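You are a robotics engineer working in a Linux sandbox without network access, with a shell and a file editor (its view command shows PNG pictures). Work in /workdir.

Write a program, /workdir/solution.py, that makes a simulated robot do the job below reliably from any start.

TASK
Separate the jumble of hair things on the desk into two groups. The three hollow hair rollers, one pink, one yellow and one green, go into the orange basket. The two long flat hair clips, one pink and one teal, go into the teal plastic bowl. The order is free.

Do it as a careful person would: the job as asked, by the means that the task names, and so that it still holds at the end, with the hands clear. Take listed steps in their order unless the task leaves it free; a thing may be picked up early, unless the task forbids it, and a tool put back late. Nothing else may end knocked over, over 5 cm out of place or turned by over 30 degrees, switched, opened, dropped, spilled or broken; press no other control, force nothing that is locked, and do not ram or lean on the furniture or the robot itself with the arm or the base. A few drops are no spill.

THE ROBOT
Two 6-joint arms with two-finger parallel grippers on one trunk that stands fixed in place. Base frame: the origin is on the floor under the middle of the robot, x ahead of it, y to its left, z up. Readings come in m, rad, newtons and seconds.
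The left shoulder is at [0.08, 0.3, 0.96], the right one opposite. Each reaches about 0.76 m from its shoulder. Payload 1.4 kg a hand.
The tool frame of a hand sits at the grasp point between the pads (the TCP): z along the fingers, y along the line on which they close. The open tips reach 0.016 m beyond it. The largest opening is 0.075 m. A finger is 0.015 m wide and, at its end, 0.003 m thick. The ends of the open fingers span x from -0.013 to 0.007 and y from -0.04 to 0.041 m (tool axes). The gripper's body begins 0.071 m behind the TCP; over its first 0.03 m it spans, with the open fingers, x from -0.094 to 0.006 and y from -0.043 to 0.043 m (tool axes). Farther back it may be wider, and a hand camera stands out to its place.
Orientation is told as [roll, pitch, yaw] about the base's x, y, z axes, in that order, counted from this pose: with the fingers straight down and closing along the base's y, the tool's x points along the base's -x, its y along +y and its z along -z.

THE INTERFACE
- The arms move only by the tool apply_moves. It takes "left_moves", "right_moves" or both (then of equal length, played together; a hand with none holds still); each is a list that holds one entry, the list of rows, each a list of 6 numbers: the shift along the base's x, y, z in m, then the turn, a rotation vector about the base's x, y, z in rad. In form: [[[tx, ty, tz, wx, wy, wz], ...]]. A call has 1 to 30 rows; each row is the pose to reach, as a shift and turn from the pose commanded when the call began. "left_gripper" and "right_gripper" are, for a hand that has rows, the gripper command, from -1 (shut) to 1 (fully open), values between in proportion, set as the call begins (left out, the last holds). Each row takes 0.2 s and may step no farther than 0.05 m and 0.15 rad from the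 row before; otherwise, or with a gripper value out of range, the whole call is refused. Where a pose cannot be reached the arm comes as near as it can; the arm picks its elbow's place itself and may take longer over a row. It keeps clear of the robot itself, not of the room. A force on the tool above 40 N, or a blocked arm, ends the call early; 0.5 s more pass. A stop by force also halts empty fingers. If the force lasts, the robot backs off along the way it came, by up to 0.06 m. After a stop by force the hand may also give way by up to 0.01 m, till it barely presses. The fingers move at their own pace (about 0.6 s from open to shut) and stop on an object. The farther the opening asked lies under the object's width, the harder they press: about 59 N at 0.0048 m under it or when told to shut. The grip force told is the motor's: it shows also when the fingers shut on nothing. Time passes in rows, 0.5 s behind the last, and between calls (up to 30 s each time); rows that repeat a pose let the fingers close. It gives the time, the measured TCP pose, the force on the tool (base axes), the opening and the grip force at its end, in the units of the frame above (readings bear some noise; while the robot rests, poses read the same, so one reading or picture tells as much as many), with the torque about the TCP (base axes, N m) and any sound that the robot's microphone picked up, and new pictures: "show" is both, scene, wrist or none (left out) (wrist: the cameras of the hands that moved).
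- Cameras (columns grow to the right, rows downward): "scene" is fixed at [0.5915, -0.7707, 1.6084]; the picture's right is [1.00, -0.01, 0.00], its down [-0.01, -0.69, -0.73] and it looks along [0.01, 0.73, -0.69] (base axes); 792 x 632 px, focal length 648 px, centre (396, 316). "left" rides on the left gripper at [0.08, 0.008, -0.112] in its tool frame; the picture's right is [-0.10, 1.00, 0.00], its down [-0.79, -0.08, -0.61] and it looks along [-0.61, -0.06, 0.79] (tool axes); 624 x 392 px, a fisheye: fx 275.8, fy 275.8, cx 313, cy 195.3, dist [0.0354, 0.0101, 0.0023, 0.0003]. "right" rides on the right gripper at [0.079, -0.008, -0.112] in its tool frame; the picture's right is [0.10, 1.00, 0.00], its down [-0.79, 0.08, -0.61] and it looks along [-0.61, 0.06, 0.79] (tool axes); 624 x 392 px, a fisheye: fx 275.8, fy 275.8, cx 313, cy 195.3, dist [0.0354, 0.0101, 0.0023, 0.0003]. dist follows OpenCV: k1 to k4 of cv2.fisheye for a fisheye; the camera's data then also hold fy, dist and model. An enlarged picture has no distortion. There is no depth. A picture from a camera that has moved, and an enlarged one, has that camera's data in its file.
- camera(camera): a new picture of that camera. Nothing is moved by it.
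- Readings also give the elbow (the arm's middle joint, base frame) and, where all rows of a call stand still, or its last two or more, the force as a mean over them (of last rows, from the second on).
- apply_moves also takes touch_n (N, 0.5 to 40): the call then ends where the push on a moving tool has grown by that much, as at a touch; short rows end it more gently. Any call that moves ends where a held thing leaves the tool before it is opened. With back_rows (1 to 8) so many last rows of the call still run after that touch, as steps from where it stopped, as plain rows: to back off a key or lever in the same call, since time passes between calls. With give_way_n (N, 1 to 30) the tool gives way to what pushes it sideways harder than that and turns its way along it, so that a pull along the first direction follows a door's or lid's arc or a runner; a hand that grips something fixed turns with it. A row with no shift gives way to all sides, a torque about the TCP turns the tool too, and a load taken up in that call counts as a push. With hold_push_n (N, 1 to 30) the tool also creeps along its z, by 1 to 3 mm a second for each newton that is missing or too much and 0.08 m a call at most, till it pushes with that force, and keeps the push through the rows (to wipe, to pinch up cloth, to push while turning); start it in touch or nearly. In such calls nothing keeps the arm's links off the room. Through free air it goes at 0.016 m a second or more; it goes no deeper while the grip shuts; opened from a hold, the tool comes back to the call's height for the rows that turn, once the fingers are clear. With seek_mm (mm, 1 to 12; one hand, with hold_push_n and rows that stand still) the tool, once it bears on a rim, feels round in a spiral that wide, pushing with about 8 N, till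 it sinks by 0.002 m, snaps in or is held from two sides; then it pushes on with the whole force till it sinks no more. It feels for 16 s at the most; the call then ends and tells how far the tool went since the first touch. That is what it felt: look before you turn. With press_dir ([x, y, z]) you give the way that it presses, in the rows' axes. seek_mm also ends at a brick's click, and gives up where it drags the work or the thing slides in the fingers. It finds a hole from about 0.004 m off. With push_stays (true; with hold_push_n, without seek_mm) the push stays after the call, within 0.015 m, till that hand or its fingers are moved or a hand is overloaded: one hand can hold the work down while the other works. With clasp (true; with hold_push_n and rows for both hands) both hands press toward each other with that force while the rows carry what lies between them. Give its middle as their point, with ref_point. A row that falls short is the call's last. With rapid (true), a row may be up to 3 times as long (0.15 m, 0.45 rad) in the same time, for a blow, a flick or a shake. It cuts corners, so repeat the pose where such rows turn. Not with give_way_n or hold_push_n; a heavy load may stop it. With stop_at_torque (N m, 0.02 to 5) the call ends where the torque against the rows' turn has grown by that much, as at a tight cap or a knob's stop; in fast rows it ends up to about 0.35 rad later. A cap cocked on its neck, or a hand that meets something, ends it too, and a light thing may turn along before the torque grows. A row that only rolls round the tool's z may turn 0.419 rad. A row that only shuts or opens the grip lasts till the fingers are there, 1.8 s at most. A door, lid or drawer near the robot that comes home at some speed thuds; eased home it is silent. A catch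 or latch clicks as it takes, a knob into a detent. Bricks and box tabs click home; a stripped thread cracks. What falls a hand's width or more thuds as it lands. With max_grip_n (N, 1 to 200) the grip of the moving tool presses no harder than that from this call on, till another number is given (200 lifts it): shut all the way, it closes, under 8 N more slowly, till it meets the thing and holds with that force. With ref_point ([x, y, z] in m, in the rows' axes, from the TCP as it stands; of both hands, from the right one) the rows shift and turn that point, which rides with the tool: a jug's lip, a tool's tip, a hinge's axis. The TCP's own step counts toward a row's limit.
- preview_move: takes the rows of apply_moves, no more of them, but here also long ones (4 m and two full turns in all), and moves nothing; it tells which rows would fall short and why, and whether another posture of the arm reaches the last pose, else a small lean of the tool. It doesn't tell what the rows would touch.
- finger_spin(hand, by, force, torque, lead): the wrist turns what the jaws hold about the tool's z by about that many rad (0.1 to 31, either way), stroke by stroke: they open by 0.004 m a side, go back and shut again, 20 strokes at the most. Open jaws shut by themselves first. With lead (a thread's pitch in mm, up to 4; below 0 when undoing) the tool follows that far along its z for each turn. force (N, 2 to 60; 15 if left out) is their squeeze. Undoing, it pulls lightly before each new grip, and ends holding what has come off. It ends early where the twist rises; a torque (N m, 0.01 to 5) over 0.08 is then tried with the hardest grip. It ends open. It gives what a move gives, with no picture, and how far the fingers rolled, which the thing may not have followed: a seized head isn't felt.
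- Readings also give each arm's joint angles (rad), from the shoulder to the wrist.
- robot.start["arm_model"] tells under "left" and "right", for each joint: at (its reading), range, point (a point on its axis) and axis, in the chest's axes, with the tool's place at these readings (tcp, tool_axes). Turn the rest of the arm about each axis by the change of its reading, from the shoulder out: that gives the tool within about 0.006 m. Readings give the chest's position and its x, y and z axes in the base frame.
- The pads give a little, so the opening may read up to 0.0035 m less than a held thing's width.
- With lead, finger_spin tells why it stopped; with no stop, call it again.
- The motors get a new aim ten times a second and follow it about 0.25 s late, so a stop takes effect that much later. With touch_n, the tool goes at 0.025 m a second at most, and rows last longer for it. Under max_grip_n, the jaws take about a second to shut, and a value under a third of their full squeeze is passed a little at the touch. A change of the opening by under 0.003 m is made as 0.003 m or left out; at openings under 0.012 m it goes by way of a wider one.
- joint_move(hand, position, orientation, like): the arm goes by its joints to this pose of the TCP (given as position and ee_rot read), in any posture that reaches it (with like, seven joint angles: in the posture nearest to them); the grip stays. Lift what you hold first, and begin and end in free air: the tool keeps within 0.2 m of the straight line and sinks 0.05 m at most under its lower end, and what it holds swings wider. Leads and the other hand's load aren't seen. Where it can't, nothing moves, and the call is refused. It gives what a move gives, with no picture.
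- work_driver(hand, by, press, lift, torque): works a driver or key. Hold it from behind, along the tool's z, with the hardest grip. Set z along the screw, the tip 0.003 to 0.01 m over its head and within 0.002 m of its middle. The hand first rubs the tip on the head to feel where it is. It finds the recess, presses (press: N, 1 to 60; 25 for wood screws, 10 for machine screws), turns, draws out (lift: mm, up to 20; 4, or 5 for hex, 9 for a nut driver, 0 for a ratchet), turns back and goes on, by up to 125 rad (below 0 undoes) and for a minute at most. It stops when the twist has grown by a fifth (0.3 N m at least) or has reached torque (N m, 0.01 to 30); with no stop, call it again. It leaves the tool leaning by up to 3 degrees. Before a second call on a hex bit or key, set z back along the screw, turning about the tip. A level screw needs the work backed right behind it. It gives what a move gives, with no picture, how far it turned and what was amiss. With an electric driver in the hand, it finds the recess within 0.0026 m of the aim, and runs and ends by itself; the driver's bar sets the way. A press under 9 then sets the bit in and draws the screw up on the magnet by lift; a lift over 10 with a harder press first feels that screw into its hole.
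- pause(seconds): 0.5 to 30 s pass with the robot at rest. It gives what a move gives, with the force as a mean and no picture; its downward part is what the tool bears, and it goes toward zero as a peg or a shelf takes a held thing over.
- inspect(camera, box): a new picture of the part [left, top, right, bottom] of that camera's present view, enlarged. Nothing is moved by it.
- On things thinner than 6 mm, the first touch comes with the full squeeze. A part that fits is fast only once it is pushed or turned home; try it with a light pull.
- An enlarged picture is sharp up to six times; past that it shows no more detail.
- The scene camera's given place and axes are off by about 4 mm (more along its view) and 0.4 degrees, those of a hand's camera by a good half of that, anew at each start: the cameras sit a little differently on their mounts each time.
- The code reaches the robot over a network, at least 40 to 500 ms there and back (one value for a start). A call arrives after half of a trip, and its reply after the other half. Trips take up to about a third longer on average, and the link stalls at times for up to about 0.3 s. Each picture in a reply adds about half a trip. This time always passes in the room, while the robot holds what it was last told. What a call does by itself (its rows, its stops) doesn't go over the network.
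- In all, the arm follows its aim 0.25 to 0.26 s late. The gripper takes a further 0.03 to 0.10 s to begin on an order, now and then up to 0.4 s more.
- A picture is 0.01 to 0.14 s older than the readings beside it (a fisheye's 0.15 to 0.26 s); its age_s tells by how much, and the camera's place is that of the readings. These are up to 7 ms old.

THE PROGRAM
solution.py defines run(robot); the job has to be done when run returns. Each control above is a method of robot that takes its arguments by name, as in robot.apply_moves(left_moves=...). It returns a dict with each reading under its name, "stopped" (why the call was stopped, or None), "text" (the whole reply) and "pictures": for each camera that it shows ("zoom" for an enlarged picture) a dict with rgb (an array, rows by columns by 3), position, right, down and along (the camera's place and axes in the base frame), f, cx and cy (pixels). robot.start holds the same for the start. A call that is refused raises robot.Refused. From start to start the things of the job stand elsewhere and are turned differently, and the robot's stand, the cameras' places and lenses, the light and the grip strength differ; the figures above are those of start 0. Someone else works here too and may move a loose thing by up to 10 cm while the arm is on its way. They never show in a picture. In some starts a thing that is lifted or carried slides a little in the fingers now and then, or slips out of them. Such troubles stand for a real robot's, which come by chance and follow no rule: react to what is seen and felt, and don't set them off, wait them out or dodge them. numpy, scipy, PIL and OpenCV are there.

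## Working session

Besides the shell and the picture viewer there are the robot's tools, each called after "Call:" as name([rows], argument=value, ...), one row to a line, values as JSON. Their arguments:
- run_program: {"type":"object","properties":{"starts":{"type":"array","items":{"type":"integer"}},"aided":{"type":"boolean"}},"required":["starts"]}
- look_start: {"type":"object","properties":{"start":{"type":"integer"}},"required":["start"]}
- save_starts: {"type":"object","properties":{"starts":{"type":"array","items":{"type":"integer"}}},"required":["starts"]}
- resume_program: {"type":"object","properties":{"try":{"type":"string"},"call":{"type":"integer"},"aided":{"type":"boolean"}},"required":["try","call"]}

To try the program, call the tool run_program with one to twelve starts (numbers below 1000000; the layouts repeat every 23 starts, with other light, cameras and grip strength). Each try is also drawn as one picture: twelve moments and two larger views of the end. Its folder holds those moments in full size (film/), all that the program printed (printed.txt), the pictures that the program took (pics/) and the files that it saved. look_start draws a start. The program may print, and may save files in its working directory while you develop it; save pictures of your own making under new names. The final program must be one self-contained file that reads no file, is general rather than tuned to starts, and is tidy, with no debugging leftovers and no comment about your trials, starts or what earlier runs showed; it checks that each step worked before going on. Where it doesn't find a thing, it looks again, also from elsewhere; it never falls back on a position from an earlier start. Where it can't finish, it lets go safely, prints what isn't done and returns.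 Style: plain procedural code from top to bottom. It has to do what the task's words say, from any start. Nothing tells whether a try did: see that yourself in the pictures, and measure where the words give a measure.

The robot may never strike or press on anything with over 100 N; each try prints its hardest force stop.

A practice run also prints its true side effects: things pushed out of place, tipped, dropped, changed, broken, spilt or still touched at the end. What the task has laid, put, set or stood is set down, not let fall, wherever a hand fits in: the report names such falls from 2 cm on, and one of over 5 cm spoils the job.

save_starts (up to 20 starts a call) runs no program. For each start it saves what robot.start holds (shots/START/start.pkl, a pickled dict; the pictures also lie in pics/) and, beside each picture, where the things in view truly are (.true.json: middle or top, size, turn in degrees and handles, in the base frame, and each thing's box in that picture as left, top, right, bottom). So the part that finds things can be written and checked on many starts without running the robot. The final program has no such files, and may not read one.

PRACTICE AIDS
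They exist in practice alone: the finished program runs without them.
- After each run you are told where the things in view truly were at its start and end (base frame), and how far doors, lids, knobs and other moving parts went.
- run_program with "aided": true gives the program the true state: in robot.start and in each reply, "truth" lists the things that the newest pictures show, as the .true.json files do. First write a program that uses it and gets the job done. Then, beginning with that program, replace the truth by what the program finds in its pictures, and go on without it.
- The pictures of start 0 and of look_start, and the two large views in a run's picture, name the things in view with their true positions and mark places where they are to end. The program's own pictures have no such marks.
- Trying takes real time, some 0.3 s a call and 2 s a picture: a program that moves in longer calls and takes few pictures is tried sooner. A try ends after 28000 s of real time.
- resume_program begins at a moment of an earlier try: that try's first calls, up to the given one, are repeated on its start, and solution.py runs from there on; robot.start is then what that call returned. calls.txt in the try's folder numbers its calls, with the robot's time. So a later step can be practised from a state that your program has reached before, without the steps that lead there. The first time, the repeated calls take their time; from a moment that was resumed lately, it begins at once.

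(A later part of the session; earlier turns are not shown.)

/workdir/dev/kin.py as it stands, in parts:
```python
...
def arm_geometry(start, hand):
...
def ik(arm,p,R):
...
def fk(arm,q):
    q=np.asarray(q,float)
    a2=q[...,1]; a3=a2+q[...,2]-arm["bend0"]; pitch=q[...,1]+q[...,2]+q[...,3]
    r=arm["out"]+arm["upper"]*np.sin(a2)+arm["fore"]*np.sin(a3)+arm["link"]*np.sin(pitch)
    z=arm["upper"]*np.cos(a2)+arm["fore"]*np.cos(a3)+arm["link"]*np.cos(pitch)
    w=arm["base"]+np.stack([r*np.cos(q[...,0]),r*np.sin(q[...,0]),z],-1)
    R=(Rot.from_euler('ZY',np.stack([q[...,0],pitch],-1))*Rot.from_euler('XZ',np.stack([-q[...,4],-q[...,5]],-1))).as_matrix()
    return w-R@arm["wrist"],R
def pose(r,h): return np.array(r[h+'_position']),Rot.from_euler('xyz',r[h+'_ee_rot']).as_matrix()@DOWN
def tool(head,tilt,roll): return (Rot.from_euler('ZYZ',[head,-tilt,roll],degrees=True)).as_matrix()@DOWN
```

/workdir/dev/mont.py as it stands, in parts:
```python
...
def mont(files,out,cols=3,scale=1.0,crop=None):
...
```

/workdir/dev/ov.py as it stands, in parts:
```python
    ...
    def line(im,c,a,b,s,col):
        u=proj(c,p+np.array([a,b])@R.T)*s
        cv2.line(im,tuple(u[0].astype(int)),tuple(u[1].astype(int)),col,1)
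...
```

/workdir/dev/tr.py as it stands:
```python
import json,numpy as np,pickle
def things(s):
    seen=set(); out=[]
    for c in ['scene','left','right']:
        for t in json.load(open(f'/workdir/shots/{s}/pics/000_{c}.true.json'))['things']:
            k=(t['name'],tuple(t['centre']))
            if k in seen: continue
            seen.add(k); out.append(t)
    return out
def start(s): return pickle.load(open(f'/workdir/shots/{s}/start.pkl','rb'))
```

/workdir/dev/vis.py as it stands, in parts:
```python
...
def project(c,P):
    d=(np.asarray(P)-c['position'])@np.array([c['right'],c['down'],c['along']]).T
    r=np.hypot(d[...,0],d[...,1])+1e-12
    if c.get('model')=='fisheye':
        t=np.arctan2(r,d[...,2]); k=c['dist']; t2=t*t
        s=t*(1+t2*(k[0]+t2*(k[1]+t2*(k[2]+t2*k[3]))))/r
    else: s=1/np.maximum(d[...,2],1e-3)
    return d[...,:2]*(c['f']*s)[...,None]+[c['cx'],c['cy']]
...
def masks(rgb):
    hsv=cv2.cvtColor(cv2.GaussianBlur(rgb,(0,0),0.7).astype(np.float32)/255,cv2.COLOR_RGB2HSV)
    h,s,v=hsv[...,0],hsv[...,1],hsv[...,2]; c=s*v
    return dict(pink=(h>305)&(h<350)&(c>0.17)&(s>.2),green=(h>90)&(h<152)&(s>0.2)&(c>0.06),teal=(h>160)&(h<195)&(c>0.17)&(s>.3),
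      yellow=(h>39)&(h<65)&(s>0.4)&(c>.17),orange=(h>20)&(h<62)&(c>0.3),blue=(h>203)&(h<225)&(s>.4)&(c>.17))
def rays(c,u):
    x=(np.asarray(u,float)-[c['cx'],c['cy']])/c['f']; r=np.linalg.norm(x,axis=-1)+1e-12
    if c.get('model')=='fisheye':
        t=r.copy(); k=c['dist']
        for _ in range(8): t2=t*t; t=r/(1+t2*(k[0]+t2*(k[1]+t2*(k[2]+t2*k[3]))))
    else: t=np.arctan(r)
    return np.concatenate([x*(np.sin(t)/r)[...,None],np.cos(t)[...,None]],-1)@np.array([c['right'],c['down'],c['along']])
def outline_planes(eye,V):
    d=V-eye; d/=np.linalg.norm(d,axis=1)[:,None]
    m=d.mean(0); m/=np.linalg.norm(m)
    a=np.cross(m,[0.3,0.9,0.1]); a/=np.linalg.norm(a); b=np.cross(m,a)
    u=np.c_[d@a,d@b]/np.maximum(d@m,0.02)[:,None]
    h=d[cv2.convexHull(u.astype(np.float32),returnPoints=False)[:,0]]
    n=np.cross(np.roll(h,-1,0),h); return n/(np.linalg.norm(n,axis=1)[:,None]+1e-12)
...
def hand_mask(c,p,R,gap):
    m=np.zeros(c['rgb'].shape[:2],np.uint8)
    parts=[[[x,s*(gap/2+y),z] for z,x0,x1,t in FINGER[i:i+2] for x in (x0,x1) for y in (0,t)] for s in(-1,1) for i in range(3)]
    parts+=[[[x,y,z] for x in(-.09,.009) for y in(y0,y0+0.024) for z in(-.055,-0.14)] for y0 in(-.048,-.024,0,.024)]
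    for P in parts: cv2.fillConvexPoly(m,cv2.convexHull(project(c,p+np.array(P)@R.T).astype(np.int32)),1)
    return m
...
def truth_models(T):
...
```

```bash
cd /workdir; cat > solution.py <<'E'
import sys,pickle; sys.path.insert(0,'/workdir/dev')
from kin import *; from vis import project
def run(robot):
    r=robot.start; log=[]; Z=[]
    A={h:arm_geometry(r,h) for h in('left','right')}
    def go(h,p,R,pic=True):
        nonlocal r
        p0,R0=pose(r,h); q0,_=ik(A[h],p0,R0); q1,m=ik(A[h],np.array(p),R)
        n=int(min(28,max(4,np.abs(q1-q0).max()/0.07,np.linalg.norm(p-p0)/0.02)))
        P,RR=fk(A[h],q0+np.linspace(0,1,n+1)[1:,None]*(q1-q0))
        rows=np.c_[P-p0,Rot.from_matrix(RR@R0.T).as_rotvec()].tolist(); rows.append(rows[-1])
        r=robot.apply_moves(**{h+'_moves':[rows]},**({'show':'wrist'} if pic else {}))
        log.append((h,r,np.array(p),R))
    def zoom(h,P,rad):
        c=r['pictures'][h]; u=project(c,P); k=276*rad/np.linalg.norm(P-c['position'])
        z=robot.inspect(camera=h,box=[int(max(0,u[0]-k)),int(max(0,u[1]-k*.6)),int(min(624,u[0]+k)),int(min(392,u[1]+k*.6))]); Z.append((len(log)-1,z['pictures']['zoom']))
    T=r['truth']; g=lambda n:np.array([t for t in T if t['name']==n][0]['centre'])
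    C=g('sectioning clip')
    go('right',C+[-0.09,0,0.06],tool(0,45,0))
    zoom('right',C,0.075); zoom('right',g('tint bowl'),0.1)
    go('right',np.array([0.4,-0.3,1.0]),tool(0,20,0))
    B=g('roller basket')
    go('left',np.array([0.35,0.2,0.95]),tool(-20,40,0))
    go('left',B+[-0.2,0.08,0.06],tool(-28,55,0)); zoom('left',B,0.18)
    go('left',np.array([0.42,0.3,1.05]),tool(0,20,0))
    pickle.dump((robot.start,log),open('log.pkl','wb')); pickle.dump(Z,open('z.pkl','wb'))
E
```

```text
(no output)
```

Call:
run_program(starts=[0], aided=true)

```text
start 0: the program ran to its end; ended at 18 s after 8 calls; force stops 0; side effects: none; picture: runs/005_start0/film.png
truly, at the start (base frame, m): hair roller middle [0.608, 0.226, 0.874], turned -90.0 degrees; roller basket middle [0.678, -0.011, 0.897], turned -87.0 degrees; hair roller middle [0.664, 0.302, 0.874], turned 70.0 degrees; hair roller middle [0.683, 0.228, 0.874], turned 99.0 degrees; sectioning clip middle [0.613, -0.235, 0.847], turned -84.0 degrees; tint bowl middle [0.665, -0.377, 0.872], turned -178.0 degrees; sectioning clip middle [0.625, -0.197, 0.847], turned -85.0 degrees; sectioning clip jaw middle [0.613, -0.242, 0.854], turned to -0.0 degrees (shut 0.0, open 24.0); sectioning clip jaw middle [0.625, -0.203, 0.854], turned to -0.0 degrees (shut 0.0, open 24.0); second station desk right drawer middle [0.676, -0.349, 0.735], slid to 0.0 (shut 0.0, open 0.25); second station desk left drawer middle [0.652, 0.075, 0.735], slid to 0.0 (shut 0.0, open 0.25); hair ties box middle [0.711, -0.51, 0.863], turned -87.0 degrees; balayage board middle [0.57, 0.645, 1.057], turned -25.0 degrees; hair oil bottle middle [0.655, -0.593, 0.908], turned -87.0 degrees; hair pins box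 middle [0.785, 0.296, 0.928], turned -79.0 degrees; white cart top right drawer middle [0.535, 0.683, 0.786], slid to 0.0 (shut 0.0, open 0.304)
truly, at the end (base frame, m): hair roller middle [0.608, 0.226, 0.874], turned -90.0 degrees; roller basket middle [0.678, -0.011, 0.897], turned -87.0 degrees; hair roller middle [0.664, 0.302, 0.874], turned 70.0 degrees; hair roller middle [0.683, 0.228, 0.874], turned 99.0 degrees; sectioning clip middle [0.613, -0.235, 0.847], turned -84.0 degrees; tint bowl middle [0.665, -0.377, 0.872], turned -178.0 degrees; sectioning clip middle [0.625, -0.197, 0.847], turned -85.0 degrees; sectioning clip jaw middle [0.613, -0.242, 0.854], turned to -0.0 degrees (shut 0.0, open 24.0); sectioning clip jaw middle [0.625, -0.203, 0.854], turned to -0.0 degrees (shut 0.0, open 24.0); balayage board middle [0.57, 0.645, 1.057], turned -25.0 degrees; second station desk right drawer middle [0.676, -0.349, 0.735], slid to 0.0 (shut 0.0, open 0.25); hair pins box middle [0.785, 0.296, 0.928], turned -79.0 degrees; hair ties box middle [0.711, -0.51, 0.863], turned -87.0 degrees; hair oil bottle middle [0.655, -0.593, 0.908], turned -87.0 degrees
truly, parts that move: sectioning clip jaw turns from 0 (shut) to 24 (open) degrees: -0 at the start, -0 to -0 on the way, -0 at the end; sectioning clip jaw turns from 0 (shut) to 24 (open) degrees: -0 at the start, -0 to -0 on the way, -0 at the end; second station desk right drawer slides from 0 (shut) to 250 (open) mm: 0 at the start, 0 to 0 on the way, 0 at the end; second station desk left drawer slides from 0 (shut) to 250 (open) mm: 0 at the start, 0 to 0 on the way, 0 at the end; white cart top right drawer slides from 0 (shut) to 304 (open) mm: 0 at the start, 0 to 0 on the way, 0 at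 the end
```

```bash
cd /workdir; cat > dev/shape.py <<'E'
import sys; sys.argv=['',]; sys.path.insert(0,'dev')
from tr import *; from vis import *; from kin import *; from mont import mont
from scipy.optimize import least_squares
import glob,vis
vis.CLIP=np.array([[x,y,z] for x,z in[(-.05,0),(.05,0),(.05,0.0205),(-.025,0.014),(-.05,0.009)] for y in(-.0065,.0065)])
run=sorted(glob.glob('runs/*_start0'))[-1]
s,log=pickle.load(open(run+'/log.pkl','rb')); Z=pickle.load(open(run+'/z.pkl','rb')); T=things(0); M=truth_models(T); ims=[]
for (i,z),name in zip(Z,['sectioning clip','tint bowl','roller basket']):
    h,r,_,_=log[i]; c=r['pictures'][h]; p,R=pose(r,h)
    hm=cv2.dilate(hand_mask(c,p,R,r[h+'_finger_gap']),np.ones((13,13))); hm[:3]=hm[-3:]=1; hm[:,:3]=hm[:,-3:]=1
    ms=masks(c['rgb']); obs=[]
    for n,col,V in M:
        cs=[k[:,0] for k in cv2.findContours(cv2.morphologyEx(ms[col].astype(np.uint8),cv2.MORPH_CLOSE,np.ones((5,5))),cv2.RETR_EXTERNAL,cv2.CHAIN_APPROX_NONE)[0] if len(k)>20]
        if not cs: continue
        u=np.concatenate(cs); u=u[hm[u[:,1],u[:,0]]==0][::2]; d=rays(c,u+0.5)
        d=d[np.abs((d@outline_planes(c['position'],V).T).max(1))<0.12]
        if len(d): obs.append((V,d))
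    def res(x,sc):
        Q=Rot.from_rotvec(x[3:]).as_matrix(); eye=p+x[:3]+Q@(c['position']-p)
        e=np.concatenate([(d@Q.T@outline_planes(eye,V).T).max(1)*276 for V,d in obs])/sc
        return np.r_[e/np.sqrt(1+e*e),x[:3]/0.01,x[3:]/0.1]
    x=np.zeros(6)
    for sc in(16,6,2): x=least_squares(res,x,args=(sc,),x_scale=0.01).x
    Q=Rot.from_rotvec(x[3:]).as_matrix(); c2=dict(z,position=p+x[:3]+Q@(c['position']-p),**{k:Q@z[k] for k in('right','down','along')})
    im=cv2.resize(z['rgb'][:,:,::-1],None,fx=1.5,fy=1.5); t=[t for t in T if t['name']==name][0]
    o=np.r_[t['centre'][:2],DESK]; a=np.radians(t['yaw']); ex=np.array([np.cos(a),np.sin(a),0])
    if 'clip' in name: o=o-0.0065*np.cross([0,0,1],ex); X=np.arange(-.05,.051,.01); ZZ=np.arange(0,.026,.005)
    else:
        if 'bowl' in name: o=o-0.0175*ex
        ex=np.cross(o-c2['position'],[0,0,1]); ex/=np.linalg.norm(ex)
        X=ZZ=[]
        for n,col,V in M:
            if n==name:
                for u in project(c2,V): cv2.circle(im,tuple((u*1.5).astype(int)),2,(255,0,0),-1)
    L=lambda a,b: cv2.line(im,*[tuple((project(c2,o+ex*k[0]+[0,0,k[1]])*1.5).astype(int)) for k in(a,b)],(0,255,0),1)
    for xx in X: L((xx,0),(xx,ZZ[-1]))
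    for zz in ZZ: L((X[0],zz),(X[-1],zz))
    ims.append(im)
ims.append(cv2.resize(log[-1][1]['pictures']['left']['rgb'][:,:,::-1],None,fx=1.5,fy=1.5))
mont([i[::-1,::-1] for i in ims],'dev/m1.png',2)
E
python3 dev/shape.py
```

```text
(no output)
```

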